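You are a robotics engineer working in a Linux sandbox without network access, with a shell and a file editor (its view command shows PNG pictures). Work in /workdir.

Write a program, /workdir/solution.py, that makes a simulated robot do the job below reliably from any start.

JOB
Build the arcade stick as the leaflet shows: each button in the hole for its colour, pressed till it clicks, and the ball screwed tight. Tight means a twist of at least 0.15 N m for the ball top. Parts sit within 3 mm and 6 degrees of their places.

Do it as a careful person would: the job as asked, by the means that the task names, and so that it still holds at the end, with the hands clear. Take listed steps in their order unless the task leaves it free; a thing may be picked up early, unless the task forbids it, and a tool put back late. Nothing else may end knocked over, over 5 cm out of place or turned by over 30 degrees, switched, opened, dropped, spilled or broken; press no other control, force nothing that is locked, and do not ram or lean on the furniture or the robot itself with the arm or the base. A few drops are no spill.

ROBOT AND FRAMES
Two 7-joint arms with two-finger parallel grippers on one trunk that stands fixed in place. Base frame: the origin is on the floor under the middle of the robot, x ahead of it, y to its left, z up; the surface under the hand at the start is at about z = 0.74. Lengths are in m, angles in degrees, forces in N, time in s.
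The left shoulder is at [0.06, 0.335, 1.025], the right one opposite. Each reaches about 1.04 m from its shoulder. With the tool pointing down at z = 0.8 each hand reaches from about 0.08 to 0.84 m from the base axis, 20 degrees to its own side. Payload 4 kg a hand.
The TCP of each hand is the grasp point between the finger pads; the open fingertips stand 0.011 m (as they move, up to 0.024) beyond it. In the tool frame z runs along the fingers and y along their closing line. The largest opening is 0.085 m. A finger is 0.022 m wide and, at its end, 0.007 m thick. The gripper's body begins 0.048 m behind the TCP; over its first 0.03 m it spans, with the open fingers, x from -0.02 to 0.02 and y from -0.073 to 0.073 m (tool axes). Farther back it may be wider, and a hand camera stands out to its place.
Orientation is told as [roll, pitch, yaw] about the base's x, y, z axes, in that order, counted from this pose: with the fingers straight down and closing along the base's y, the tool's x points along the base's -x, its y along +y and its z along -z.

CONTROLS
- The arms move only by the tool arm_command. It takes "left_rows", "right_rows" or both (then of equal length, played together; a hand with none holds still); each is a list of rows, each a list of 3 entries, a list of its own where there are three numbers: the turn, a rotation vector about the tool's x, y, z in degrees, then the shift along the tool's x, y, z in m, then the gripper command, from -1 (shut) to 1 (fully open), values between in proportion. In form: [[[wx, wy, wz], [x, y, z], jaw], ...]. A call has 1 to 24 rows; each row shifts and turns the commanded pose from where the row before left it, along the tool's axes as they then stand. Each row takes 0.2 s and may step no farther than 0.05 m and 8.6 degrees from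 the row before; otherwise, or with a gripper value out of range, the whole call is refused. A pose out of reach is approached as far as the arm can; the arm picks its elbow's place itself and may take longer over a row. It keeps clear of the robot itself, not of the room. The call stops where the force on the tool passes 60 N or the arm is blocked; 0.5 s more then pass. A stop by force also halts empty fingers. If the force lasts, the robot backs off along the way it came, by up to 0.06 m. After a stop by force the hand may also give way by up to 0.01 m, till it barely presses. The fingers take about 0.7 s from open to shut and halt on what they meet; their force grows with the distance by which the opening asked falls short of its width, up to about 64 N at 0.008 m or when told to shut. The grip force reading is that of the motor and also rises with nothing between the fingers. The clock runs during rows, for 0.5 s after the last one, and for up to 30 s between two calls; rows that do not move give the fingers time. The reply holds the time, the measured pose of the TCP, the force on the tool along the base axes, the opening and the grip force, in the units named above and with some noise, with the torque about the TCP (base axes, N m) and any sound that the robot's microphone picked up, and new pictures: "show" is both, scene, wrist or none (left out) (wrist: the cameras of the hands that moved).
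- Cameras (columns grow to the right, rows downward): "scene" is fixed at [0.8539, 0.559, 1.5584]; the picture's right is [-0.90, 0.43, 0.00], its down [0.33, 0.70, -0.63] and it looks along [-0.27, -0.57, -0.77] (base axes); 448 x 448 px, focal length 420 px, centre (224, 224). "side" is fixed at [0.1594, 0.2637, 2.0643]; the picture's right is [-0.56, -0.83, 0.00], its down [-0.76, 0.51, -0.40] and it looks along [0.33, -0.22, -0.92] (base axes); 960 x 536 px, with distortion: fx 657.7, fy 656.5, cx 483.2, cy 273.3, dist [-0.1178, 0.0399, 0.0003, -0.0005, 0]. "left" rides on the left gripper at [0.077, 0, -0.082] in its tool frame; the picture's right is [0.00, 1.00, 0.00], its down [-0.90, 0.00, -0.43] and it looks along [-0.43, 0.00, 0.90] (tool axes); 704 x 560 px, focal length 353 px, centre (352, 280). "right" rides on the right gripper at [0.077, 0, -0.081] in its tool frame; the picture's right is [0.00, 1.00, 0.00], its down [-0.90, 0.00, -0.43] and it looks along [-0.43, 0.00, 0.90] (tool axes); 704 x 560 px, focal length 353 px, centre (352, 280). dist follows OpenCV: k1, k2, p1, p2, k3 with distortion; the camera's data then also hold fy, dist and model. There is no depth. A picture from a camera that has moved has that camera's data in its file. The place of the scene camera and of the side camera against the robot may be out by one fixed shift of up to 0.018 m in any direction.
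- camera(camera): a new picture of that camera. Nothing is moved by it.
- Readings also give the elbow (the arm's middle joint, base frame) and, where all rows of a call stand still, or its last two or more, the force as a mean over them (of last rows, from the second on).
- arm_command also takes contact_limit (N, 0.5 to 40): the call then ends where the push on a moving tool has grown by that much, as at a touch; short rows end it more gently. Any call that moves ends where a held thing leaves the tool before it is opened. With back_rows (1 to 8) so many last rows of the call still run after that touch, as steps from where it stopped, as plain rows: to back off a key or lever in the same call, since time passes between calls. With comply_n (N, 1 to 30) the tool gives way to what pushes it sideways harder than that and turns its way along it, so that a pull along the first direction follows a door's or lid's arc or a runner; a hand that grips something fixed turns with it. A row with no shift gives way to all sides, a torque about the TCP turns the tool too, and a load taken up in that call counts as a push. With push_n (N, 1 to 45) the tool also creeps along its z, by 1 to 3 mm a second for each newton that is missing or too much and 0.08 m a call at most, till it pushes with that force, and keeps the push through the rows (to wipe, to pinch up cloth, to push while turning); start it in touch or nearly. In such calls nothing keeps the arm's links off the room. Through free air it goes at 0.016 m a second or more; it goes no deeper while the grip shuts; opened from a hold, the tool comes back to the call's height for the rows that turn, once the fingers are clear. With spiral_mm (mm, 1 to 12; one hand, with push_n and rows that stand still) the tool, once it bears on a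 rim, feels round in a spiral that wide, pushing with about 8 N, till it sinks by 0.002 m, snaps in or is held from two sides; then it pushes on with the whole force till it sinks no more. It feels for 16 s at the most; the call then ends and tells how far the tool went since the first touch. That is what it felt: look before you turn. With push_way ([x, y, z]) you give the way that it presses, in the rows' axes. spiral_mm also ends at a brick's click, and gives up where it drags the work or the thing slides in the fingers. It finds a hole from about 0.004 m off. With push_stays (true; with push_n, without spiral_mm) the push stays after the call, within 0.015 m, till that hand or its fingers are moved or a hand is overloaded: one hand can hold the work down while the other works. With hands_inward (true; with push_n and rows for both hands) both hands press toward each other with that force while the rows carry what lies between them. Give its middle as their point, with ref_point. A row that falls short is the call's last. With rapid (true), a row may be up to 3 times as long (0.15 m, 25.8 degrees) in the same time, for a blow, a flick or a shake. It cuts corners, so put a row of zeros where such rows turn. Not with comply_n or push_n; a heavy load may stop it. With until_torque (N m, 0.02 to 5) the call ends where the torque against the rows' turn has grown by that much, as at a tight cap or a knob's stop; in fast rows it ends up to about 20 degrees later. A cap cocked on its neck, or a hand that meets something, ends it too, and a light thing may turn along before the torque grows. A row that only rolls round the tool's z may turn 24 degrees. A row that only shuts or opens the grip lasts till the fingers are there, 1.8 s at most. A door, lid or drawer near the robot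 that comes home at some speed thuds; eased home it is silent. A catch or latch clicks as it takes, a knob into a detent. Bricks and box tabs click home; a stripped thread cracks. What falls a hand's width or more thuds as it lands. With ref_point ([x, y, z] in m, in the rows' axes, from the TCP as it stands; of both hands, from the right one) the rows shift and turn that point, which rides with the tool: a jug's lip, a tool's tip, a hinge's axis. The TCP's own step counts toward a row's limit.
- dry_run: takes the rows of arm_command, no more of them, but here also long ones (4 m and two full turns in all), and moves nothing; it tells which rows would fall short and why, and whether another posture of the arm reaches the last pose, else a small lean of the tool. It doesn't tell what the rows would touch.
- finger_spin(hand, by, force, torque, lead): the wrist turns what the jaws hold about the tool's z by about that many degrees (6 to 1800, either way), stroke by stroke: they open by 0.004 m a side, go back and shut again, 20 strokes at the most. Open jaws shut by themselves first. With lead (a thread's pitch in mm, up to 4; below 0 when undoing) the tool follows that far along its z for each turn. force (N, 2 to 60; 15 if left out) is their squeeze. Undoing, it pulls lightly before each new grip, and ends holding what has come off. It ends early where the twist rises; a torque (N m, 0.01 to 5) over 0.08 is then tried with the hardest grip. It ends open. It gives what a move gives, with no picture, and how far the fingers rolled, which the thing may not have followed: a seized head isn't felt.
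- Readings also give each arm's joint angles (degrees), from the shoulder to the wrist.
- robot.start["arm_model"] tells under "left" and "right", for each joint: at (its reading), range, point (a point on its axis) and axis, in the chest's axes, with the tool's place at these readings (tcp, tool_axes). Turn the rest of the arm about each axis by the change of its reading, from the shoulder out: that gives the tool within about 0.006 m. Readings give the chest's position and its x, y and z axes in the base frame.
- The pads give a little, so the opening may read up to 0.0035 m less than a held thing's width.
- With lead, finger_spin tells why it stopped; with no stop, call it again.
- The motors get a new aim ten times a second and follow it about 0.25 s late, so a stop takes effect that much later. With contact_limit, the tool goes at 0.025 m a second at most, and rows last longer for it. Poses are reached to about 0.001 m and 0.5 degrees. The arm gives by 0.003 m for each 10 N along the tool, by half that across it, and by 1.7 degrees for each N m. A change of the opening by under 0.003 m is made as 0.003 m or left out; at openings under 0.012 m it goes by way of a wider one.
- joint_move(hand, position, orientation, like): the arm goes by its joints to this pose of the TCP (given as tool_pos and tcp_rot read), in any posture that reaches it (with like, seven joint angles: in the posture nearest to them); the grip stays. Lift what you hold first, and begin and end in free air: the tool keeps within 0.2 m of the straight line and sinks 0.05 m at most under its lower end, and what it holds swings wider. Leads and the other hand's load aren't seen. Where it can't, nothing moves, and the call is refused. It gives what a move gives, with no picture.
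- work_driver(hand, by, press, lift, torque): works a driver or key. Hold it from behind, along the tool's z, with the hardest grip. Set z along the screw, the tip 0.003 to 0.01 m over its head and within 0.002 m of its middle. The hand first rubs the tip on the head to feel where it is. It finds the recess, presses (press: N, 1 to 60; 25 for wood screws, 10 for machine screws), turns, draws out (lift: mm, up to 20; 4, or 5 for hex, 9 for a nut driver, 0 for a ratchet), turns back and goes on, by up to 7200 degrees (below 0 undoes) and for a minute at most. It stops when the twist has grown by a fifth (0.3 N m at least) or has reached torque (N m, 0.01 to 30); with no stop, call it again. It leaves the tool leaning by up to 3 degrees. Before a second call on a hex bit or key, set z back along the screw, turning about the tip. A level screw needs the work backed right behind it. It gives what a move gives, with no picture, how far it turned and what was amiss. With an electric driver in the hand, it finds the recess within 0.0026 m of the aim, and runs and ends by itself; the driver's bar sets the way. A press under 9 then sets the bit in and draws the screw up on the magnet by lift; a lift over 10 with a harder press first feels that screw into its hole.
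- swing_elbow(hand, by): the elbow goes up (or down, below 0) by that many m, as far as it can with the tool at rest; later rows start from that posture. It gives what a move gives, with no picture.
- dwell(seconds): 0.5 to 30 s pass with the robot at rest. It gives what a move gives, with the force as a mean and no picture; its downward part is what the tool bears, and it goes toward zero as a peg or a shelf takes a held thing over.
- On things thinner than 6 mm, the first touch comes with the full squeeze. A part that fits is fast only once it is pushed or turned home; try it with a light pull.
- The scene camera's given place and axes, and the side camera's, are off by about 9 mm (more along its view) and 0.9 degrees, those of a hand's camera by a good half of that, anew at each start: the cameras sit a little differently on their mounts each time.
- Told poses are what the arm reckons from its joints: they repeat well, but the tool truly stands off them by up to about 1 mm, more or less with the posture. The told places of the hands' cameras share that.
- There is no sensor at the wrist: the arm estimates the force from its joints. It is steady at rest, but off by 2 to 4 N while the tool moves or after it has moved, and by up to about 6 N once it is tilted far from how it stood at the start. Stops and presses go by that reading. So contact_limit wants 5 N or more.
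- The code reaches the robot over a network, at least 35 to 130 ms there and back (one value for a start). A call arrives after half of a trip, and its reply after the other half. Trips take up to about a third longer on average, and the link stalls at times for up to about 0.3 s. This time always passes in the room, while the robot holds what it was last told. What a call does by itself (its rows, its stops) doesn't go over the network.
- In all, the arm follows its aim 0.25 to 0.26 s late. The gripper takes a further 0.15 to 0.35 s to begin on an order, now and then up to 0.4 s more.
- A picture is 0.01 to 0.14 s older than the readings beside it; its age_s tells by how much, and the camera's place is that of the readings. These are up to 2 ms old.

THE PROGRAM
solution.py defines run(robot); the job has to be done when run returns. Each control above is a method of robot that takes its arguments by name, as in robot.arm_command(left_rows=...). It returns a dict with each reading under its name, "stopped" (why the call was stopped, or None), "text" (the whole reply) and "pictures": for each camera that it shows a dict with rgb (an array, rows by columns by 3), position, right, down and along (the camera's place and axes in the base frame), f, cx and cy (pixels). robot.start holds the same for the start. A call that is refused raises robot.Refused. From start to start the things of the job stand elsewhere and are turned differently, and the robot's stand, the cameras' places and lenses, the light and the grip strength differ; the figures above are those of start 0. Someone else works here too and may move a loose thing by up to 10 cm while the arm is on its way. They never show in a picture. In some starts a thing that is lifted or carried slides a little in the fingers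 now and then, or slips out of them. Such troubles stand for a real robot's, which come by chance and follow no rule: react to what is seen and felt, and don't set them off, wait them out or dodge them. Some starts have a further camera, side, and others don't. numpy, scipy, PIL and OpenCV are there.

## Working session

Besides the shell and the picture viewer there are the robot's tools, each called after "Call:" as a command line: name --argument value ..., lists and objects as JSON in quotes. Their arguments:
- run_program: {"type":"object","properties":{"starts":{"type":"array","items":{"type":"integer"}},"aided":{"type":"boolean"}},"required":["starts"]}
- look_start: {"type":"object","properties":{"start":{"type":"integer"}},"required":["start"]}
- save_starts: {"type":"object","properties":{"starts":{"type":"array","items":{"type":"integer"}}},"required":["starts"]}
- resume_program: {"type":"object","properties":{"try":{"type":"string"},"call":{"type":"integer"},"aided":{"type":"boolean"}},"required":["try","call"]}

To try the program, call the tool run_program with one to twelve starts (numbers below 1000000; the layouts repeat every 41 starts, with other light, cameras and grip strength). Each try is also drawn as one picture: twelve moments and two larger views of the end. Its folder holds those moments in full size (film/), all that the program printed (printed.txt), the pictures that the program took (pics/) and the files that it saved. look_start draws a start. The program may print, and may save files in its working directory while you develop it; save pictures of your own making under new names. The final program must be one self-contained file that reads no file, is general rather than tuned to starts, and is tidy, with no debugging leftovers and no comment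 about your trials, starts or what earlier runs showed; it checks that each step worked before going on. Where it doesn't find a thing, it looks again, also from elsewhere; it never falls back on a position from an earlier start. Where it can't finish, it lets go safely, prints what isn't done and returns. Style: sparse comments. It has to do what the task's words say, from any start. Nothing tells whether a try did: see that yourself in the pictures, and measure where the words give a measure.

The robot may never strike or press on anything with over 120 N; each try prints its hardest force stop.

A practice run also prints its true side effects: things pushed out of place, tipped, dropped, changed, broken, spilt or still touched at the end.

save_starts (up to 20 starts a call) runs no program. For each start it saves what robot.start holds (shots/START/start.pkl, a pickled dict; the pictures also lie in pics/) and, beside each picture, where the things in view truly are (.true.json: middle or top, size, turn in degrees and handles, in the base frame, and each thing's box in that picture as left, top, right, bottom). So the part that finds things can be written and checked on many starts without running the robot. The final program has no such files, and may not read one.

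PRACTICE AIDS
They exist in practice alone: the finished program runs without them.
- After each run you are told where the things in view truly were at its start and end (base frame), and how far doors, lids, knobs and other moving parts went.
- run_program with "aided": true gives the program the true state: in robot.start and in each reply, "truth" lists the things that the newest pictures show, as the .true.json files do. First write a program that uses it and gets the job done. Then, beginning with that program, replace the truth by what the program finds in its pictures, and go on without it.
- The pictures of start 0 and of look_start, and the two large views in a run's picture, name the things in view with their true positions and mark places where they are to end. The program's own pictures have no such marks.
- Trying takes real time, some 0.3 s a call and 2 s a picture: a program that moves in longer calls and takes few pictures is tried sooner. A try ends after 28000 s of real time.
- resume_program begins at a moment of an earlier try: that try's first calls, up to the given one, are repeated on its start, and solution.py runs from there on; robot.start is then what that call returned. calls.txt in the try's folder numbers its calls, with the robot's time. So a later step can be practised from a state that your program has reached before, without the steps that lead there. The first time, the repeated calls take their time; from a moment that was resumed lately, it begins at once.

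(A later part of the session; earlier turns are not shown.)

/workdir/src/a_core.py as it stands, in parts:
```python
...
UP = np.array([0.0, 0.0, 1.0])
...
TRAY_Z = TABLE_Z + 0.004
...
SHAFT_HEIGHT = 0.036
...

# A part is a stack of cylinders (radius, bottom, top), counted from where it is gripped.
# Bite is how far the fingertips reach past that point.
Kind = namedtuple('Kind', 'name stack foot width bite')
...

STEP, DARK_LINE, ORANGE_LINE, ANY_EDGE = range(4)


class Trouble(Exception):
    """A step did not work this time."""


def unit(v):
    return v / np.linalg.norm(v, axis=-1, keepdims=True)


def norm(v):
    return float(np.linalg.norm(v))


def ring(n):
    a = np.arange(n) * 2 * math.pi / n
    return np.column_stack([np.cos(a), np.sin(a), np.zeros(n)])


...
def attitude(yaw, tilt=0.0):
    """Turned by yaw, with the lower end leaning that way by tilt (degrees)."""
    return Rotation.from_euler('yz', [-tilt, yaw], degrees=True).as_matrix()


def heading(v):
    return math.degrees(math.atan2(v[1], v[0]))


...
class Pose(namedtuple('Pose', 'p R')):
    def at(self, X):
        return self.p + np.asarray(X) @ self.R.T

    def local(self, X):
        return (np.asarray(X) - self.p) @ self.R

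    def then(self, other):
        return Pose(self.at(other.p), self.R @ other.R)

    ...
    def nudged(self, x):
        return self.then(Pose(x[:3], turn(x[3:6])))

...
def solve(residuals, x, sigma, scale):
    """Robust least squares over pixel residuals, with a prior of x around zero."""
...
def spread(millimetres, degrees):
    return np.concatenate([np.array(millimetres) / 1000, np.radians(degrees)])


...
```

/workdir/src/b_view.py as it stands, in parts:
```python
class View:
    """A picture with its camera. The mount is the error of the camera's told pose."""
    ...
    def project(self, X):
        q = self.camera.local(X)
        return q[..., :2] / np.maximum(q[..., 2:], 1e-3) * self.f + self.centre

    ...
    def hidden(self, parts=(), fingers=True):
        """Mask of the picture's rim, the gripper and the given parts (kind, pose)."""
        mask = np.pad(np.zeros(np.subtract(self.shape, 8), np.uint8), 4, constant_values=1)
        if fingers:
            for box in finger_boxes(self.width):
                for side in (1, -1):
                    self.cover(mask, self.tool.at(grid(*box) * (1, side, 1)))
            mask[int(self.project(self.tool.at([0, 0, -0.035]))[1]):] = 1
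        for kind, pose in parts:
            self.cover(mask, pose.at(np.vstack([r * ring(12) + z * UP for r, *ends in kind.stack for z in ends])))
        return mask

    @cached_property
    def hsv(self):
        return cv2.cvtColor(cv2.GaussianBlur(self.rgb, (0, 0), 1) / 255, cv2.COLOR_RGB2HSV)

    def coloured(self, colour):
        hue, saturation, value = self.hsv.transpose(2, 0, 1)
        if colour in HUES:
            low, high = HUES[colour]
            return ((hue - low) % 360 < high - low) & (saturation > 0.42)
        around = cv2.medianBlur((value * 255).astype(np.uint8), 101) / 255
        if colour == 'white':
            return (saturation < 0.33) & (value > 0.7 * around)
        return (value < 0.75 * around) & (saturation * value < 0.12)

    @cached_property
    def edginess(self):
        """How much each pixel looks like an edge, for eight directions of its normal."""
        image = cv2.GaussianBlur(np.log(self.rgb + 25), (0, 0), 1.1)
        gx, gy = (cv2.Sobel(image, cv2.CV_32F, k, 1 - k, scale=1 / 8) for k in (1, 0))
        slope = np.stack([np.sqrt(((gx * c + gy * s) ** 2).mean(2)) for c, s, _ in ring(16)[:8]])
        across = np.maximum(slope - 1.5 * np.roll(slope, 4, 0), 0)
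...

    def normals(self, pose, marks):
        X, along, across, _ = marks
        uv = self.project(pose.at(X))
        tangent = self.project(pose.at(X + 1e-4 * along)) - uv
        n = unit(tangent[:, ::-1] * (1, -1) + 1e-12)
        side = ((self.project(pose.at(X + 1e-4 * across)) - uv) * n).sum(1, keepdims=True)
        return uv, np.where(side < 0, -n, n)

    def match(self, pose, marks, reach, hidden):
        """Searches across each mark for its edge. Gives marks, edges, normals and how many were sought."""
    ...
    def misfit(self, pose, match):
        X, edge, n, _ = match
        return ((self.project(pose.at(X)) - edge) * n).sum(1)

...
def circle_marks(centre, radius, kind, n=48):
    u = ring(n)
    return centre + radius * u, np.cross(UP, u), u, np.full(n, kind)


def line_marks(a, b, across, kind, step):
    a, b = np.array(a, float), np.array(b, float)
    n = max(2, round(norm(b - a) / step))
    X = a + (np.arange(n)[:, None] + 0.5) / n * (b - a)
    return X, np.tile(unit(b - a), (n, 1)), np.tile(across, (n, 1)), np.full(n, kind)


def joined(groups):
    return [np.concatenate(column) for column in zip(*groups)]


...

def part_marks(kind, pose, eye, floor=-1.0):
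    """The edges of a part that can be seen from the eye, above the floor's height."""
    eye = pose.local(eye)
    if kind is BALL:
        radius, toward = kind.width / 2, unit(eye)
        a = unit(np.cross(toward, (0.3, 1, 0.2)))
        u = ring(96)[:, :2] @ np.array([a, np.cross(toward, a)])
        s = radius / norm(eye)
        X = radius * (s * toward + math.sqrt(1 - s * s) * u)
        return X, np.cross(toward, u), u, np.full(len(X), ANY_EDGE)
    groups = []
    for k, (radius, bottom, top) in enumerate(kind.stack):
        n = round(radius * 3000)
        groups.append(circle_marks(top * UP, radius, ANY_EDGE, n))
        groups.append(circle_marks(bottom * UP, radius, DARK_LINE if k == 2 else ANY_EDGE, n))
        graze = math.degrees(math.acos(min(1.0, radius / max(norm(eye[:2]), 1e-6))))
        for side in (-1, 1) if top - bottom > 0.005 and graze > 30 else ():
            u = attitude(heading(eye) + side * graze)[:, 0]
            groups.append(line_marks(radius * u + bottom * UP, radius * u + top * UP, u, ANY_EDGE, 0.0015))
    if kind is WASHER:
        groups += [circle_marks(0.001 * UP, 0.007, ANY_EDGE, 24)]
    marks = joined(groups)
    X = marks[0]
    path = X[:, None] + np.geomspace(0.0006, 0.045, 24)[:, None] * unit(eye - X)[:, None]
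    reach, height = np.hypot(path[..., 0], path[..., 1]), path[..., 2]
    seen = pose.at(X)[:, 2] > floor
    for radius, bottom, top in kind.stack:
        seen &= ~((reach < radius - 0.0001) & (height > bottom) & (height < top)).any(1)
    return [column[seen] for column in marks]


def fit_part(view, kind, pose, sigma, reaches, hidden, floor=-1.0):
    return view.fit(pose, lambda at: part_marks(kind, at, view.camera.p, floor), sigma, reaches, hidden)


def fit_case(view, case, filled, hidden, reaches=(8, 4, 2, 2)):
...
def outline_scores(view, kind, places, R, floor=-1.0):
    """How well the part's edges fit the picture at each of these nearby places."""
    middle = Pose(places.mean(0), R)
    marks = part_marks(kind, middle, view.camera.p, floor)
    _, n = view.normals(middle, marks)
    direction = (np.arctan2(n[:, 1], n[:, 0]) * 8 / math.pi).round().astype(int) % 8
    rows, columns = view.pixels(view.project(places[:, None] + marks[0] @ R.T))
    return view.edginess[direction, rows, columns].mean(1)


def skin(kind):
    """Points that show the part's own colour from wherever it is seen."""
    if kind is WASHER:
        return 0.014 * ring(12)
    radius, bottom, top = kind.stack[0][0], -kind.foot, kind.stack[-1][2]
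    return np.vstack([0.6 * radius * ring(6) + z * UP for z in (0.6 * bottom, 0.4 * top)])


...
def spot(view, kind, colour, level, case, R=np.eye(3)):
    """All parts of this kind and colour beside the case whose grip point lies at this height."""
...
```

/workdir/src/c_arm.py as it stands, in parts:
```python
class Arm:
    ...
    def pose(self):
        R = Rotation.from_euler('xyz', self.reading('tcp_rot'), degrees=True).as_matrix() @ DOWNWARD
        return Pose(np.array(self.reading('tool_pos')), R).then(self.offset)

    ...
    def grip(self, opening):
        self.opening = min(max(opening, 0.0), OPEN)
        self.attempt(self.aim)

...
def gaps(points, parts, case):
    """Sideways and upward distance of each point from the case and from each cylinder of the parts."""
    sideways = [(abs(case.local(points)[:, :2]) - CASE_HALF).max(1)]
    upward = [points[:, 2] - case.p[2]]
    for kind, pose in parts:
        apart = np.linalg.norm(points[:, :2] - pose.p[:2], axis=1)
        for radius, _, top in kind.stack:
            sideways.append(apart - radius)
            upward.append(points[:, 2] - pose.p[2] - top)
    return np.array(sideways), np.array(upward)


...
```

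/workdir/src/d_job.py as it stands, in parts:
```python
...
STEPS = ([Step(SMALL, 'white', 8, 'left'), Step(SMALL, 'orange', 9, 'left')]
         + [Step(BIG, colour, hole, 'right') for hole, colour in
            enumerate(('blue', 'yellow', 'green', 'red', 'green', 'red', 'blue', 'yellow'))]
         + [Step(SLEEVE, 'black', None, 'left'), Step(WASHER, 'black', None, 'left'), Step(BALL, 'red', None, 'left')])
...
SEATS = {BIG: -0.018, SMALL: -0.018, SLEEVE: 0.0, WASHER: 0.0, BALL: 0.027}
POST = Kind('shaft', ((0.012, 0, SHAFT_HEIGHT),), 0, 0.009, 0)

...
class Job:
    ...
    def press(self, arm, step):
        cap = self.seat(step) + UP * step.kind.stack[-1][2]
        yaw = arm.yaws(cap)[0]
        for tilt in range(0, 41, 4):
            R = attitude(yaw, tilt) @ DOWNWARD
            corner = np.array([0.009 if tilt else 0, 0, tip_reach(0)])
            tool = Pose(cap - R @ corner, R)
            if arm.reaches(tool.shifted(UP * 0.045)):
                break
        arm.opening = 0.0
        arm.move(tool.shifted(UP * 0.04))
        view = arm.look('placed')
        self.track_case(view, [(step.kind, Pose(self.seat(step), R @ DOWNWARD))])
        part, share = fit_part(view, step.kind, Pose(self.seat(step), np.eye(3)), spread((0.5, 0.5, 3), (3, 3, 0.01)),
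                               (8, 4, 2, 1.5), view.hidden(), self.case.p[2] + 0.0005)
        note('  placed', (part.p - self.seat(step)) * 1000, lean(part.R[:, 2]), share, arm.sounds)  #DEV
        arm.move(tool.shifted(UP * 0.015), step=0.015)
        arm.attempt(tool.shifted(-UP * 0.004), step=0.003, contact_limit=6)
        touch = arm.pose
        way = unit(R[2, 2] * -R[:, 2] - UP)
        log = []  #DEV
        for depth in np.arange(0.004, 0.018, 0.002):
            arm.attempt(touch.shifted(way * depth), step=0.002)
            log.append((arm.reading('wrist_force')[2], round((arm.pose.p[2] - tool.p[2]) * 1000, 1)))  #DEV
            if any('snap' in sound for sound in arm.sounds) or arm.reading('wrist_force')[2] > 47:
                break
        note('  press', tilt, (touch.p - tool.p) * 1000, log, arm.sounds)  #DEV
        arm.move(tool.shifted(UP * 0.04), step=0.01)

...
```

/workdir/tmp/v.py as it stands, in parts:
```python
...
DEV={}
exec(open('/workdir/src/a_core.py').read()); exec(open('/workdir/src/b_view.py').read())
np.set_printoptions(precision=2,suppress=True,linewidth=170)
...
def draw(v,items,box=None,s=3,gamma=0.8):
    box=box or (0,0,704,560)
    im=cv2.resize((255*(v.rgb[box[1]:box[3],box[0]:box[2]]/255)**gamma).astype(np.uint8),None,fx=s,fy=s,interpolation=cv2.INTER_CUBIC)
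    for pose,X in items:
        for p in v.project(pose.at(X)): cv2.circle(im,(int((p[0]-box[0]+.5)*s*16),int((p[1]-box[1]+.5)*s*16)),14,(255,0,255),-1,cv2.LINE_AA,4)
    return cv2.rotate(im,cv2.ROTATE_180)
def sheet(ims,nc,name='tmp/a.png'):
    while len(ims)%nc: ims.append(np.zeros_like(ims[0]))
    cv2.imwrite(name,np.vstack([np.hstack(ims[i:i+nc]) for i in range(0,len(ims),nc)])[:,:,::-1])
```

```bash
cd /workdir; tail -5 runs/008_start7/my_log.txt | cut -c1-300; tail -12 runs/008_start7/my_calls.txt | cut -c1-500
```

```text
  seen but/yel(0.551,-0.225)1.55 but/yel(0.680,-0.291)1.46 but/blu(0.657,-0.359)1.44 but/gre(0.701,-0.213)1.43 but/gre(0.596,-0.364)1.41 but/red(0.615,-0.291)1.39 but/red(0.552,-0.279)1.34 but/blu(0.616,-0.225)1.31
  plan 0.00 0 -17.29 17.63
 look 25 pre
  near [ 0.59 -0.04 -0.00] 1.31
TROUBLE the right arm fell short
111 130.4 r [0.5614, -0.007, 0.9235] [-0.4, -0.1, -42.7] e [-2.49  0.23 -1.23] F [-0.3, -0.3, 0.5] [0.03, 0.03, -0.25] w 0.0852 0.0 [10.8, 56.1, -57.3, 60.3, 44.6, 83.9, 79.2] [0.402, -0.2729, 1.264] []
112 131.4 r [0.5618, -0.0074, 0.9238] [-0.3, 0.0, -42.5] e [-2.09 -0.17 -0.93] F [-0.3, -0.1, 0.0] [-0.02, 0.07, -0.23] w 0.0852 0.2 [10.7, 56.0, -57.3, 60.4, 44.6, 83.9, 79.4] [0.4019, -0.274, 1.2641] []
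114 133.7 r [0.5713, -0.0039, 0.944] [-0.1, -0.1, -102.7] e [-2.15  0.38 -0.73] F [1.2, -0.4, 0.5] [0.11, 0.29, -0.16] w 0.0852 0.0 [14.9, 52.5, -45.8, 55.6, 34.8, 83.7, 25.9] [0.3821, -0.2522, 1.285] []
115 134.7 r [0.5714, -0.0039, 0.9432] [-0.2, -0.1, -102.7] e [-2.05  0.38 -1.53] F [0.6, 0.3, 0.5] [0.03, 0.26, -0.18] w 0.0852 0.1 [14.9, 52.6, -45.8, 55.5, 34.8, 83.8, 25.9] [0.3819, -0.252, 1.2839] []
117 138.3 r [0.5591, -0.0154, 0.9035] [-0.1, 0.0, 7.6] e [-2.2  -0.13 -1.23] F [-0.2, -0.5, 0.4] [0.25, 0.11, -0.18] w 0.0852 0.1 [7.0, 59.9, -65.7, 64.5, 52.5, 84.1, 124.8] [0.419, -0.295, 1.241] []
118 139.3 r [0.5592, -0.0151, 0.9032] [-0.1, 0.0, 7.4] e [-2.1   0.17 -1.53] F [0.1, -0.6, 0.9] [0.27, 0.13, -0.25] w 0.0852 0.1 [7.1, 59.9, -65.6, 64.4, 52.5, 84.1, 124.6] [0.42, -0.295, 1.2409] []
120 141.9 r [0.6491, -0.2669, 0.9336] [0.1, 0.1, -13.3] e [-1.4  -0.41 -1.21] F [1.3, 1.3, -0.2] [0.0, 0.23, -0.24] w 0.0852 0.1 [-18.3, 58.1, -65.8, 60.8, 50.6, 87.4, 132.1] [0.3931, -0.45, 1.2518] []
121 142.9 r [0.6493, -0.2667, 0.9337] [-0.1, 0.0, -13.3] e [-1.2  -0.21 -1.1 ] F [1.5, 0.3, -0.8] [0.15, 0.28, -0.29] w 0.0852 0.0 [-18.1, 58.0, -65.7, 60.8, 50.7, 87.4, 132.0] [0.3928, -0.4489, 1.2532] []
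123 145.1 r [0.6557, -0.3568, 0.8825] [0.0, 0.1, -16.9] e [-1.27  0.94 -1.3 ] F [0.1, 0.4, 0.9] [0.0, 0.16, -0.25] w 0.0412 0.2 [-27.1, 61.1, -63.2, 64.4, 52.1, 81.6, 135.7] [0.381, -0.5041, 1.233] []
124 146.1 r [0.6559, -0.3573, 0.8825] [-0.1, 0.0, -16.9] e [-1.07  0.44 -1.3 ] F [-0.7, -0.4, 1.2] [0.09, -0.04, -0.29] w 0.0412 0.1 [-27.1, 61.0, -63.1, 64.5, 52.2, 81.6, 135.6] [0.381, -0.5041, 1.233] []
126 147.6 r [0.6583, -0.3529, 0.82] [-0.4, -0.7, -16.5] e [0.76 4.87 7.08] F [1.3, 0.1, 0.8] [0.02, 0.29, -0.22] w 0.0412 0.1 [-26.9, 65.4, -60.9, 68.6, 56.1, 74.7, 132.8] [0.395, -0.5101, 1.2049] ['the right upper arm leant on something, up to 42 N', 'hardest press of base, trunk or arm so far: 42 N']
127 149.1 r [0.6573, -0.3593, 0.8759] [-0.1, 0.0, -17.0] e [-1.02 -6.39 -7.9 ] F [2.1, 0.2, -0.1] [0.09, 0.37, -0.26] w 0.0412 0.0 [-27.3, 61.9, -63.7, 64.6, 53.3, 81.4, 135.3] [0.383, -0.5071, 1.2281] ['the right upper arm leant on something, up to 54 N', 'hardest press of base, trunk or arm so far: 52 N']
```

```bash
cd /workdir; awk '$1>=163 && $1<=191' runs/008_start0/my_calls.txt | sed 's/\] \[[-0-9., ]*\] \[[-0-9., ]*\] \[/] [/2' | cut -c1-260; grep -n "stopped\|leant\|heard" runs/008_start0/my_calls.txt | sed 's/.*\] \[\(.\)\([a-z]\)/\2/' | cut -c1-250 | sort | uniq -c | sort -rn | head -20
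```

```text
163 182.1 r [0.6802, -0.2402, 0.8842] [0.0, 0.1, -6.5] e [-0.45 -0.47 -0.19] F [-1.0, 1.3, -0.9] [-0.16, -0.2, -0.09] w 0.0329 30.8 [-10.3, 60.2, -52.0, 55.2, 43.7, 81.1, 142.9] [0.4149, -0.4029, 1.2379] []
164 185.1 r [0.6274, 0.0538, 0.8842] [0.3, 0.2, 19.3] e [ 0.99 -2.53 -0.19] F [0.5, 0.7, -1.6] [0.06, 0.13, -0.09] w 0.0329 30.3 [23.4, 68.4, -51.8, 31.3, 46.6, 91.0, 151.8] [0.42, -0.1821, 1.184] []
165 186.8 r [0.627, 0.0557, 0.8846] [0.3, 0.2, 19.3] e [ 0.59 -0.63  0.21] F [0.8, -0.1, -1.0] [0.15, 0.15, -0.01] w 0.0329 30.3 [23.7, 68.5, -51.8, 31.0, 46.6, 91.0, 151.7] [0.4201, -0.181, 1.184] []
167 188.1 r [0.6251, 0.0554, 0.8432] [0.3, 0.2, 19.3] e [ 0.07 -0.46 -0.02] F [-0.7, 0.3, -0.8] [0.01, -0.04, -0.07] w 0.0329 30.9 [22.2, 70.1, -51.0, 36.5, 46.8, 85.5, 149.5] [0.428, -0.1879, 1.173] []
168 189.0 r [0.6251, 0.0553, 0.8436] [0.3, 0.2, 19.3] e [ 0.07 -0.56  0.38] F [-0.8, 0.2, -0.9] [-0.02, -0.05, -0.05] w 0.0329 30.8 [22.2, 70.1, -51.0, 36.5, 46.7, 85.6, 149.6] [0.4279, -0.1888, 1.173] []
170 189.9 r [0.6248, 0.055, 0.8424] [0.3, 1.6, 19.3] e [-0.02 -0.87 -0.  ] F [-1.9, -0.1, -1.1] [0.11, -0.15, -0.09] w 0.0329 30.4 [23.1, 71.2, -50.9, 33.1, 46.3, 88.1, 151.1] [0.428, -0.1811, 1.1648] []
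171 190.6 r [0.625, 0.0563, 0.8409] [0.3, 1.6, 19.3] e [ 0.23 -0.18 -0.  ] F [-2.3, -0.1, -0.5] [0.01, -0.18, -0.07] w 0.0329 30.9 [23.3, 71.4, -50.8, 32.9, 46.3, 88.0, 151.2] [0.428, -0.1799, 1.164] []
172 191.4 r [0.6253, 0.0553, 0.8395] [0.3, 1.6, 19.3] e [ 0.74 -0.75  0.1 ] F [-2.4, 0.0, -0.9] [-0.01, -0.37, -0.04] w 0.0329 30.9 [23.2, 71.5, -50.8, 33.1, 46.4, 87.8, 151.1] [0.4279, -0.181, 1.1629] []
173 192.1 r [0.6244, 0.0556, 0.8383] [0.3, 1.6, 19.3] e [ 0.28 -0.81 -0.02] F [-2.2, -0.1, -1.2] [0.06, -0.15, -0.11] w 0.0329 30.3 [23.1, 71.5, -50.8, 33.5, 46.3, 87.5, 150.9] [0.4279, -0.181, 1.1629] []
174 192.9 r [0.6246, 0.0557, 0.8378] [0.3, 1.6, 19.3] e [ 0.21 -0.84  0.2 ] F [-1.7, 0.1, -0.6] [0.02, -0.06, 0.01] w 0.0329 30.5 [23.1, 71.5, -50.8, 33.5, 46.4, 87.5, 150.9] [0.4291, -0.181, 1.1629] []
175 194.4 r [0.6244, 0.0558, 0.833] [0.3, 1.6, 19.3] e [-0.1  -0.79 12.07] F [-0.6, 0.6, -0.2] [-0.11, -0.08, -0.03] w 0.0329 31.2 [23.0, 71.7, -50.5, 33.9, 46.2, 86.9, 150.8] [0.429, -0.181, 1.1621] ["stopped in row 5 (right hand): the force on the tool chang
176 195.4 r [0.6245, 0.0559, 0.8333] [0.3, 1.6, 19.3] e [0.1 0.1 0.3] F [-0.5, 0.6, -0.5] [-0.07, -0.09, -0.03] w 0.0329 31.2 [23.0, 71.7, -50.5, 33.8, 46.2, 86.9, 150.8] [0.429, -0.181, 1.1621] []
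178 196.9 r [0.6245, 0.0559, 0.8333] [0.3, 1.6, 19.3] e [0.1 0.1 0.3] F [-0.6, 0.8, -0.3] [-0.08, -0.09, -0.04] w 0.0372 0.0 [23.0, 71.7, -50.5, 33.8, 46.2, 87.0, 150.8] [0.429, -0.181, 1.1621] []
179 198.3 r [0.6246, 0.0561, 0.8636] [0.3, 1.6, 19.3] e [0.2 0.3 0.6] F [-1.4, 0.6, -2.0] [-0.08, -0.07, -0.11] w 0.0372 0.0 [24.0, 70.1, -50.5, 30.6, 45.5, 90.5, 152.1] [0.423, -0.1769, 1.1719] []
180 199.5 r [0.6272, 0.056, 0.8701] [0.0, 0.4, 19.8] e [ 0.59 -0.37  0.34] F [-1.9, 0.2, -1.0] [-0.07, -0.25, -0.2] w 0.0 46.5 [23.8, 69.2, -50.3, 31.8, 45.8, 89.7, 152.0] [0.4209, -0.1789, 1.1793] []
181 200.5 r [0.6271, 0.0561, 0.87] [0.0, 0.4, 19.8] e [ 0.49 -0.27  0.24] F [-1.8, 0.1, -1.0] [-0.06, -0.24, -0.2] w 0.0 46.6 [23.8, 69.2, -50.3, 31.8, 45.8, 89.7, 152.0] [0.4209, -0.1789, 1.1793] []
183 201.5 r [0.6272, 0.0558, 0.8455] [0.0, 0.5, 19.7] e [ 0.59 -0.57  0.74] F [0.2, 0.3, -0.5] [-0.03, 0.15, -0.07] w 0.0 46.5 [23.1, 70.4, -49.8, 34.4, 46.0, 86.7, 151.0] [0.4258, -0.1819, 1.171] []
184 203.0 r [0.6279, 0.0564, 0.8421] [0.0, 0.1, 19.7] e [ 1.3   0.03 16.35] F [-0.5, -0.1, 0.1] [0.1, 0.0, 0.09] w 0.0 46.0 [22.9, 70.4, -49.7, 35.1, 45.9, 85.7, 150.7] [0.426, -0.1831, 1.1711] ["stopped in row 4 (right hand): the force on the tool changed by 
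185 204.1 r [0.6266, 0.0564, 0.8418] [0.1, 0.1, 19.7] e [-1.3  0.   3.7] F [-1.9, -0.2, 4.6] [-0.04, -0.09, 0.0] w 0.0 53.9 [22.7, 70.2, -49.7, 35.8, 45.9, 85.4, 150.4] [0.4269, -0.185, 1.1719] []
186 205.1 r [0.6266, 0.0564, 0.8417] [0.1, 0.1, 19.7] e [-1.3  0.   5.6] F [-2.7, -0.9, 7.4] [-0.03, -0.08, 0.02] w 0.0 53.8 [22.7, 70.2, -49.6, 35.9, 45.9, 85.3, 150.4] [0.4269, -0.185, 1.1719] []
187 206.0 r [0.6266, 0.0564, 0.8417] [0.1, 0.0, 19.7] e [-1.3  0.   7.6] F [-3.5, -1.4, 10.0] [-0.05, -0.05, 0.01] w 0.0 53.9 [22.7, 70.1, -49.6, 36.0, 45.9, 85.2, 150.3] [0.4269, -0.185, 1.1719] []
188 207.0 r [0.6266, 0.0564, 0.8417] [0.1, 0.0, 19.7] e [-1.3  0.   9.6] F [-4.4, -2.0, 12.6] [-0.06, -0.03, 0.0] w 0.0 54.1 [22.7, 70.1, -49.6, 36.1, 45.8, 85.2, 150.3] [0.427, -0.1849, 1.1729] []
189 207.9 r [0.6266, 0.0564, 0.8416] [0.1, -0.1, 19.7] e [-1.3   0.   11.51] F [-5.3, -2.7, 15.2] [-0.08, -0.02, 0.02] w 0.0 53.7 [22.6, 70.1, -49.6, 36.1, 45.8, 85.1, 150.3] [0.427, -0.1849, 1.1729] []
190 209.0 r [0.6266, 0.0564, 0.8416] [0.1, -0.1, 19.7] e [-1.3   0.   13.51] F [-6.0, -3.3, 17.6] [-0.11, 0.01, 0.02] w 0.0 53.9 [22.6, 70.1, -49.6, 36.2, 45.8, 85.0, 150.3] [0.427, -0.1859, 1.173] []
191 210.0 r [0.6266, 0.0564, 0.8416] [0.1, -0.1, 19.7] e [-1.3   0.   15.51] F [-6.9, -3.9, 20.3] [-0.12, 0.04, 0.01] w 0.0 53.6 [22.6, 70.0, -49.6, 36.3, 45.8, 85.0, 150.2] [0.427, -0.1859, 1.173] []
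      4 stopped in row 7 (right hand): the force on the tool changed by as much as was asked; the commanded pose now lies on the row's line, as far along as the tool got"]
      3 heard: snap']
      2 stopped in row 7 (left hand): the force on the tool changed by as much as was asked; the commanded pose now lies on the row's line, as far along as the tool got"]
      2 stopped in row 5 (right hand): the force on the tool changed by as much as was asked; the commanded pose now lies on the row's line, as far along as the tool got"]
      1 stopped in row 8 (left hand): the force on the tool changed by as much as was asked; the commanded pose now lies on the row's line, as far along as the tool got"]
      1 stopped in row 4 (right hand): the force on the tool changed by as much as was asked; the commanded pose now lies on the row's line, as far along as the tool got"]
      1 stopped in row 3 (left hand): the force on the tool changed by as much as was asked; the commanded pose now lies on the row's line, as far along as the tool got"]
```

```bash
cd /workdir; cat >> tmp/v.py <<'E'
exec(open('/workdir/src/c_arm.py').read()); exec(open('/workdir/src/d_job.py').read())
def note(*a): print(*a)
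def load(run,n):
    f=glob.glob(f'runs/{run}/my_{n:03d}_*.pkl')[0] if isinstance(n,int) else n
    p,tool,w,m,st=pickle.load(open(f,'rb')); p['rgb']=cv2.imdecode(p['rgb'],1)
    v=View(p,Pose(*tool),w,m); v.case=st['case'] and Pose(*st['case']); v.held=st['held'] and Pose(*st['held']); v.done=[STEPS[i] for i in st['done']]
    v.step=STEPS[len(v.done)] if len(v.done)<13 else None; v.tag=f.split('_')[-1][:-4]; v.n=int(f.split('_')[-2]); v.hand=st['hand']; v.call=st['call']; v.run=run; return v
def views(run,*tags): return [load(run,f) for f in sorted(glob.glob(f'runs/{run}/my_[0-9]*.pkl')) if f.split('_')[-1][:-4] in tags]
def around(v,p,r=75):
    u=np.clip(v.project(p).round().astype(int),r,(704-r,560-r)); return (u[0]-r,u[1]-r,u[0]+r,u[1]+r)
E
cat > tmp/t3.py <<'E'
exec(open('tmp/v.py').read())
ims=[]
for v in views('008_start0','low'):
    if len(v.done) in (0,1,2,4,5,10,11,12) and (not ims or last!=len(v.done)):
        last=len(v.done); k=v.step.kind; p=v.tool.then(v.held)
        im=draw(v,[(p,part_marks(k,p,v.camera.p)[0])],around(v,p.p+UP*-0.005,65),3); ims.append(im)
sheet(ims,4)
E
python tmp/t3.py
```

```text
(no output)
```

View /workdir/tmp/a.png

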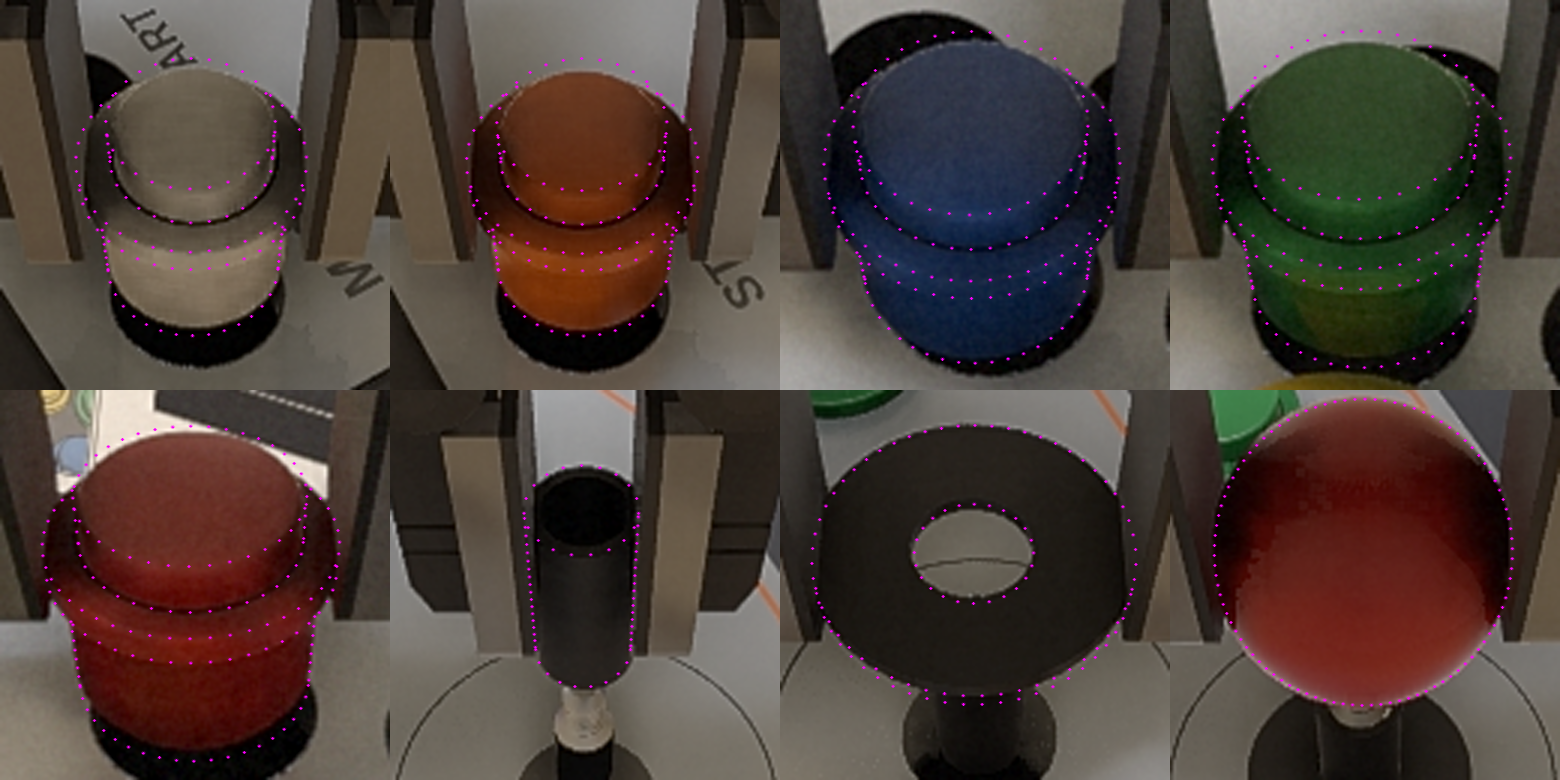

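```bash
cd /workdir; python - <<'E'
s=open('src/a_core.py').read()
a=s.index('# A part is a stack'); b=s.index('HUES =')
s=s[:a]+'''class Kind:
    """A round part, in mm from its foot: a stack of cylinders (radius, bottom, top, rounding below
    and above), lines on it (radius, height, kind of edge), the height at which it is gripped and
    how far the fingertips reach past that. Its own frame starts at the grip."""

    def __init__(self, name, stack, lines, grip, bite):
        self.name, self.foot, self.bite = name, grip / 1000, bite / 1000
        self.stack = (np.array(stack) - (0, grip, grip, 0, 0)) / 1000
        self.lines = [(radius / 1000, (height - grip) / 1000, edge) for radius, height, edge in lines]
        self.width, self.top = 2 * self.stack[:, 0].max(), self.stack[-1, 2]


STEP, DARK_LINE, ORANGE_LINE, ANY_EDGE = range(4)
BIG = Kind('button', ((14.5, 0, 18, 1.5, 0), (16.5, 18, 21.5, 0, 1), (12.5, 21.5, 27, 0, 1.5)),
           [(12.7, 21.5, DARK_LINE)], 19.5, 5)
SMALL = Kind('small button', ((11.5, 0, 18, 1.5, 0), (13.5, 18, 21.5, 0, 1), (9.5, 21.5, 27, 0, 1.5)),
             [(9.7, 21.5, DARK_LINE)], 19.5, 5)
SLEEVE = Kind('sleeve', ((6.4, 0, 27, 0, 0),), [(5.2, 27, ANY_EDGE)], 19, 7)
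WASHER = Kind('dust washer', ((19, 0, 2, 0, 0),), [(7, 1, ANY_EDGE)], 1, 4)
BALL = Kind('ball top', ((17.5, -2, 33, 17.5, 17.5),), [], 15.5, 6)

'''+s[b:]
s=s.replace("STEP, DARK_LINE, ORANGE_LINE, ANY_EDGE = range(4)\n\n\nclass Trouble","\nclass Trouble")
s=s.replace("/ 1000\n\nclass Kind","/ 1000\n\n\nclass Kind")
open('src/a_core.py','w').write(s)
s=open('src/b_view.py').read()
a=s.index('def part_marks'); b=s.index('def fit_part')
s=s[:a]+'''def part_marks(kind, pose, eye, floor=-1.0):
    """The outline and lines of a part as they are seen from the eye, above the floor's height."""
    eye = pose.local(eye)
    if kind is BALL:
        radius, toward = kind.width / 2, unit(eye)
        a = unit(np.cross(toward, (0.3, 1, 0.2)))
        u = ring(96)[:, :2] @ np.array([a, np.cross(toward, a)])
        s = radius / norm(eye)
        X = radius * (s * toward + math.sqrt(1 - s * s) * u)
        return X, np.cross(toward, u), u, np.full(len(X), ANY_EDGE)
    groups = [circle_marks(height * UP, radius, edge) for radius, height, edge in kind.lines]
    for radius, bottom, top, below, above in kind.stack:
        for height, rounding, end in ((bottom, below, -1), (top, above, 1)):
            X, along, u, edge = circle_marks((height - end * rounding) * UP, radius - rounding, ANY_EDGE,
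                                             round(radius * 4000))
            out = unit(np.cross(along, eye - X))
            out *= np.sign((out * u).sum(1, keepdims=True))
            keep = out[:, 2] * end > 0
            groups.append([column[keep] for column in (X + rounding * out, along, u, edge)])
        graze = math.degrees(math.acos(min(1.0, radius / max(norm(eye[:2]), 1e-6))))
        for side in (-1, 1) if top - bottom > 0.005 and graze > 30 else ():
            u = attitude(heading(eye) + side * graze)[:, 0]
            groups.append(line_marks(radius * u + (bottom + below) * UP, radius * u + (top - above) * UP,
                                     u, ANY_EDGE, 0.0012))
    marks = joined(groups)
    X = marks[0]
    path = X[:, None] + np.geomspace(0.002, 0.045, 24)[:, None] * unit(eye - X)[:, None]
    reach, height = np.hypot(path[..., 0], path[..., 1]), path[..., 2]
    seen = pose.at(X)[:, 2] > floor
    for radius, bottom, top, below, above in kind.stack if kind is not WASHER else ():
        seen &= ~((reach < radius - 0.0003) & (height > bottom + below / 2) & (height < top - above / 2)).any(1)
    return [column[seen] for column in marks]


'''+s[b:]
s=s.replace("for r, *ends in kind.stack for z in ends","for r, *ends in kind.stack[:, :3] for z in ends")
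s=s.replace("radius, bottom, top = kind.stack[0][0], -kind.foot, kind.stack[-1][2]\n    return np.vstack([0.6 * radius * ring(6) + z * UP for z in (0.6 * bottom, 0.4 * top)])","return np.vstack([0.6 * kind.stack[0, 0] * ring(6) + z * UP for z in (-0.6 * kind.foot, 0.4 * kind.top)])")
a=s.index('    @cached_property\n    def edginess'); b=s.index('    def normals')
s=s[:a]+'''    @cached_property
    def edginess(self):
        """How much each pixel looks like an edge, then like a dark line, for eight directions across it."""
        image = cv2.GaussianBlur(np.log(self.rgb + 25), (0, 0), 1.1)
        gx, gy = (cv2.Sobel(image, cv2.CV_32F, k, 1 - k, scale=1 / 8) for k in (1, 0))
        xx, xy, yy = (cv2.Sobel(image.mean(2), cv2.CV_32F, k, 2 - k, scale=1 / 4) for k in (2, 1, 0))
        ways = ring(16)[:8].astype(np.float32)
        slope = np.stack([np.sqrt(((gx * c + gy * s) ** 2).mean(2)) for c, s, _ in ways])
        bend = np.stack([xx * c * c + 2 * xy * c * s + yy * s * s for c, s, _ in ways])
        answer = np.maximum(np.concatenate([slope - 1.5 * np.roll(slope, 4, 0), bend]), 0)
        return answer / (answer + 0.012)

'''+s[b:]
s=s.replace(".round().astype(int) % 8\n",".round().astype(int) % 8 + 8 * (marks[3] == DARK_LINE)\n")
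open('src/b_view.py','w').write(s)
s=open('src/c_arm.py').read()
s=s.replace("for radius, _, top in kind.stack:","for radius, _, top in kind.stack[:, :3]:")
open('src/c_arm.py','w').write(s)
s=open('src/d_job.py').read()
s=s.replace("POST = Kind('shaft', ((0.012, 0, SHAFT_HEIGHT),), 0, 0.009, 0)","POST = Kind('shaft', ((4.5, 0, 1000 * SHAFT_HEIGHT, 0, 0),), [], 0, 0)").replace("step.kind.stack[-1][2]","step.kind.top")
open('src/d_job.py','w').write(s)
E
cat > tmp/geo.py <<'E'
exec(open('tmp/v.py').read())
runs=sys.argv[2:]; which=sys.argv[1]
def make(g):
    if which in('BIG','SMALL'): return Kind(which,((g[0],0,g[1],g[2],0),(g[3],g[1],g[4],0,g[5]),(g[6],g[4],g[7],0,g[8])),[(g[9],g[10],DARK_LINE)],19.5,5)
    if which=='SLEEVE': return Kind(which,((g[0],0,g[1],g[2],g[3]),),[(g[4],g[1],ANY_EDGE)],19,7)
    if which=='WASHER': return Kind(which,((g[0],0,g[1],0,0),),[(g[2],1,ANY_EDGE)],1,4)
K=globals()[which]; s=K.stack*1000+(0,K.foot*1000,K.foot*1000,0,0); L=K.lines[0]
if which in('BIG','SMALL'): g0=np.array([s[0,0],s[0,2],s[0,3],s[1,0],s[1,2],s[1,4],s[2,0],s[2,2],s[2,4],L[0]*1000,(L[1]+K.foot)*1000]); names='rb zf0 rhob rf zf1 rhof rc zc rhoc rr zr'
elif which=='SLEEVE': g0=np.array([s[0,0],s[0,2],s[0,3],s[0,4],L[0]*1000]); names='r h rho0 rho1 ri'
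else: g0=np.array([s[0,0],s[0,2],L[0]*1000]); names='r h ri'
D=[]
for run in runs:
    vs=views(run,'pre','high','low','placed')
    for i,v in enumerate(vs):
        if v.step is None or v.step.kind is not K: continue
        if v.tag=='pre':
            if i+1>=len(vs) or vs[i+1].tag!='high': continue
            z=TRAY_Z+K.foot+(0.012 if K is WASHER else 0); H=Pose(v.tool.at([0,0,0.02]),np.eye(3)); H=Pose(np.r_[H.p[:2],z],H.R)
            c=[p for p in spot(v,K,v.step.colour,z,v.case) if norm(p.pose.p-H.p)<0.02]
            if c: D.append((v,c[0].pose,spread((3,3,0.1),(0.05,)*3),v.hidden(),-1))
        elif v.tag=='high':
            H=v.held; v2=vs[i+1]
            for w in (v,v2):
                p=w.tool.then(H); D.append((w,p,spread((3,1,0.2),(0.3,1,0.01)),w.hidden(fingers=False),-1))
D=D[::max(1,len(D)//45)]
g=g0.copy(); xs=[np.zeros(6) for _ in D]
def pts(k,v,p,idx=None):
    m=part_marks(k,p,v.camera.p); return m
for it,reach in enumerate((5,4,3,2,2,1.5,1.5,1.5)):
    k=make(g); WASHER=k if which=='WASHER' else WASHER
    A=np.diag(np.full(len(g),1.0)); b=-(g-g0)*1.0; tot=[]
    for i,(v,p,sig,hid,fl) in enumerate(D):
        for _ in range(2):
            m=v.match(p.nudged(xs[i]),part_marks(k,p.nudged(xs[i]),v.camera.p),reach,hid)
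            xs[i]=solve(lambda x:v.misfit(p.nudged(x),m),xs[i],sig,reach/4)
        P=p.nudged(xs[i]); r=v.misfit(P,m); X=m[0]; Jg=[]
        for j in range(len(g)):
            g2=g.copy(); g2[j]+=0.02; k2=make(g2); W0=WASHER; WASHER=k2 if which=='WASHER' else WASHER; X2=part_marks(k2,P,v.camera.p)[0]; WASHER=W0
            X1=part_marks(k,P,v.camera.p)[0]
            d=np.linalg.norm(X[:,None]-X1[None],axis=2); Xa=X1[d.argmin(1)]
            d=np.linalg.norm(Xa[:,None]-X2[None],axis=2); ok=d.min(1)<4e-5
            Jg.append(np.where(ok,(v.misfit(P,(X2[d.argmin(1)],*m[1:]))-v.misfit(P,(Xa,*m[1:])))/0.02,0))
        Jg=np.array(Jg).T; Jx=np.column_stack([v.misfit(p.nudged(xs[i]+e),m)-r for e in np.eye(6)*1e-6])/1e-6
        w=1/(1+(r/(reach/4))**2); Hxx=Jx.T*w@Jx+np.diag(sig**-2); Hgx=Jg.T*w@Jx
        A+=Jg.T*w@Jg-Hgx@np.linalg.solve(Hxx,Hgx.T); b-=Jg.T*w@r-Hgx@np.linalg.solve(Hxx,Jx.T*w@r+xs[i]*sig**-2); tot.append((abs(r)<0.8).sum()/m[3])
    g+=np.clip(np.linalg.solve(A,b),-0.5,0.5); g=np.maximum(g,0)
print(dict(zip(names.split(),g.round(2).tolist())),'share %.2f'%np.mean(tot))
for tag in ('pre','high','low'):
    a=np.array([np.r_[x[:3]*1000,np.degrees(x[3:5])] for x,d in zip(xs,D) if d[0].tag==tag]); print(tag,len(a),a.mean(0),a.std(0))
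ims=[draw(d[0],[(d[1].nudged(x),part_marks(k,d[1].nudged(x),d[0].camera.p)[0])],around(d[0],d[1].p-UP*0.005,65),3) for d,x in list(zip(D,xs))[::max(1,len(D)//8)][:8]]
sheet(ims,4,f'tmp/g_{which}.png')
E
for k in BIG SMALL SLEEVE WASHER; do python tmp/geo.py $k 008_start0 008_start7; done
```

```text
{'rb': 14.61, 'zf0': 17.32, 'rhob': 2.51, 'rf': 16.33, 'zf1': 21.51, 'rhof': 1.65, 'rc': 12.25, 'zc': 26.14, 'rhoc': 1.22, 'rr': 12.61, 'zr': 21.38} share 0.81
pre 8 [-0.01  0.    0.   -0.    0.  ] [0.37 0.11 0.   0.   0.  ]
high 8 [ 0.08  0.22 -0.   -0.02 -0.25] [0.33 0.32 0.07 0.05 0.21]
low 8 [-0.03  0.24 -0.02 -0.02 -0.17] [0.37 0.44 0.05 0.04 0.19]
{'rb': 11.7, 'zf0': 17.24, 'rhob': 2.56, 'rf': 13.45, 'zf1': 21.49, 'rhof': 1.36, 'rc': 9.25, 'zc': 26.55, 'rhoc': 1.79, 'rr': 9.63, 'zr': 21.45} share 0.85
pre 4 [ 0.09 -0.05 -0.   -0.    0.  ] [0.12 0.07 0.   0.   0.  ]
high 4 [ 0.33 -0.11  0.    0.01 -0.34] [0.39 0.3  0.03 0.03 0.13]
low 4 [ 0.03 -0.19  0.01  0.01 -0.17] [0.31 0.34 0.05 0.01 0.15]
{'r': 6.17, 'h': 27.54, 'rho0': 0.0, 'rho1': 0.92, 'ri': 5.63} share 0.78
pre 1 [ 0.05 -0.02  0.01 -0.    0.  ] [0. 0. 0. 0. 0.]
high 1 [0.36 0.32 0.03 0.06 0.54] [0. 0. 0. 0. 0.]
low 1 [ 0.18  0.47 -0.    0.07  0.45] [0. 0. 0. 0. 0.]
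{'r': 18.84, 'h': 2.4, 'ri': 6.76} share 0.81
pre 1 [-0.11 -0.03 -0.   -0.    0.  ] [0. 0. 0. 0. 0.]
high 1 [0.62 0.02 0.   0.02 0.5 ] [0. 0. 0. 0. 0.]
low 1 [0.8  0.3  0.01 0.03 0.2 ] [0. 0. 0. 0. 0.]
```

```bash
cd /workdir; python -c "
import cv2,numpy as np
cv2.imwrite('tmp/a.png',np.vstack([cv2.imread('tmp/g_BIG.png'),cv2.imread('tmp/g_SMALL.png')[:390]]))"
```

```text
(no output)
```

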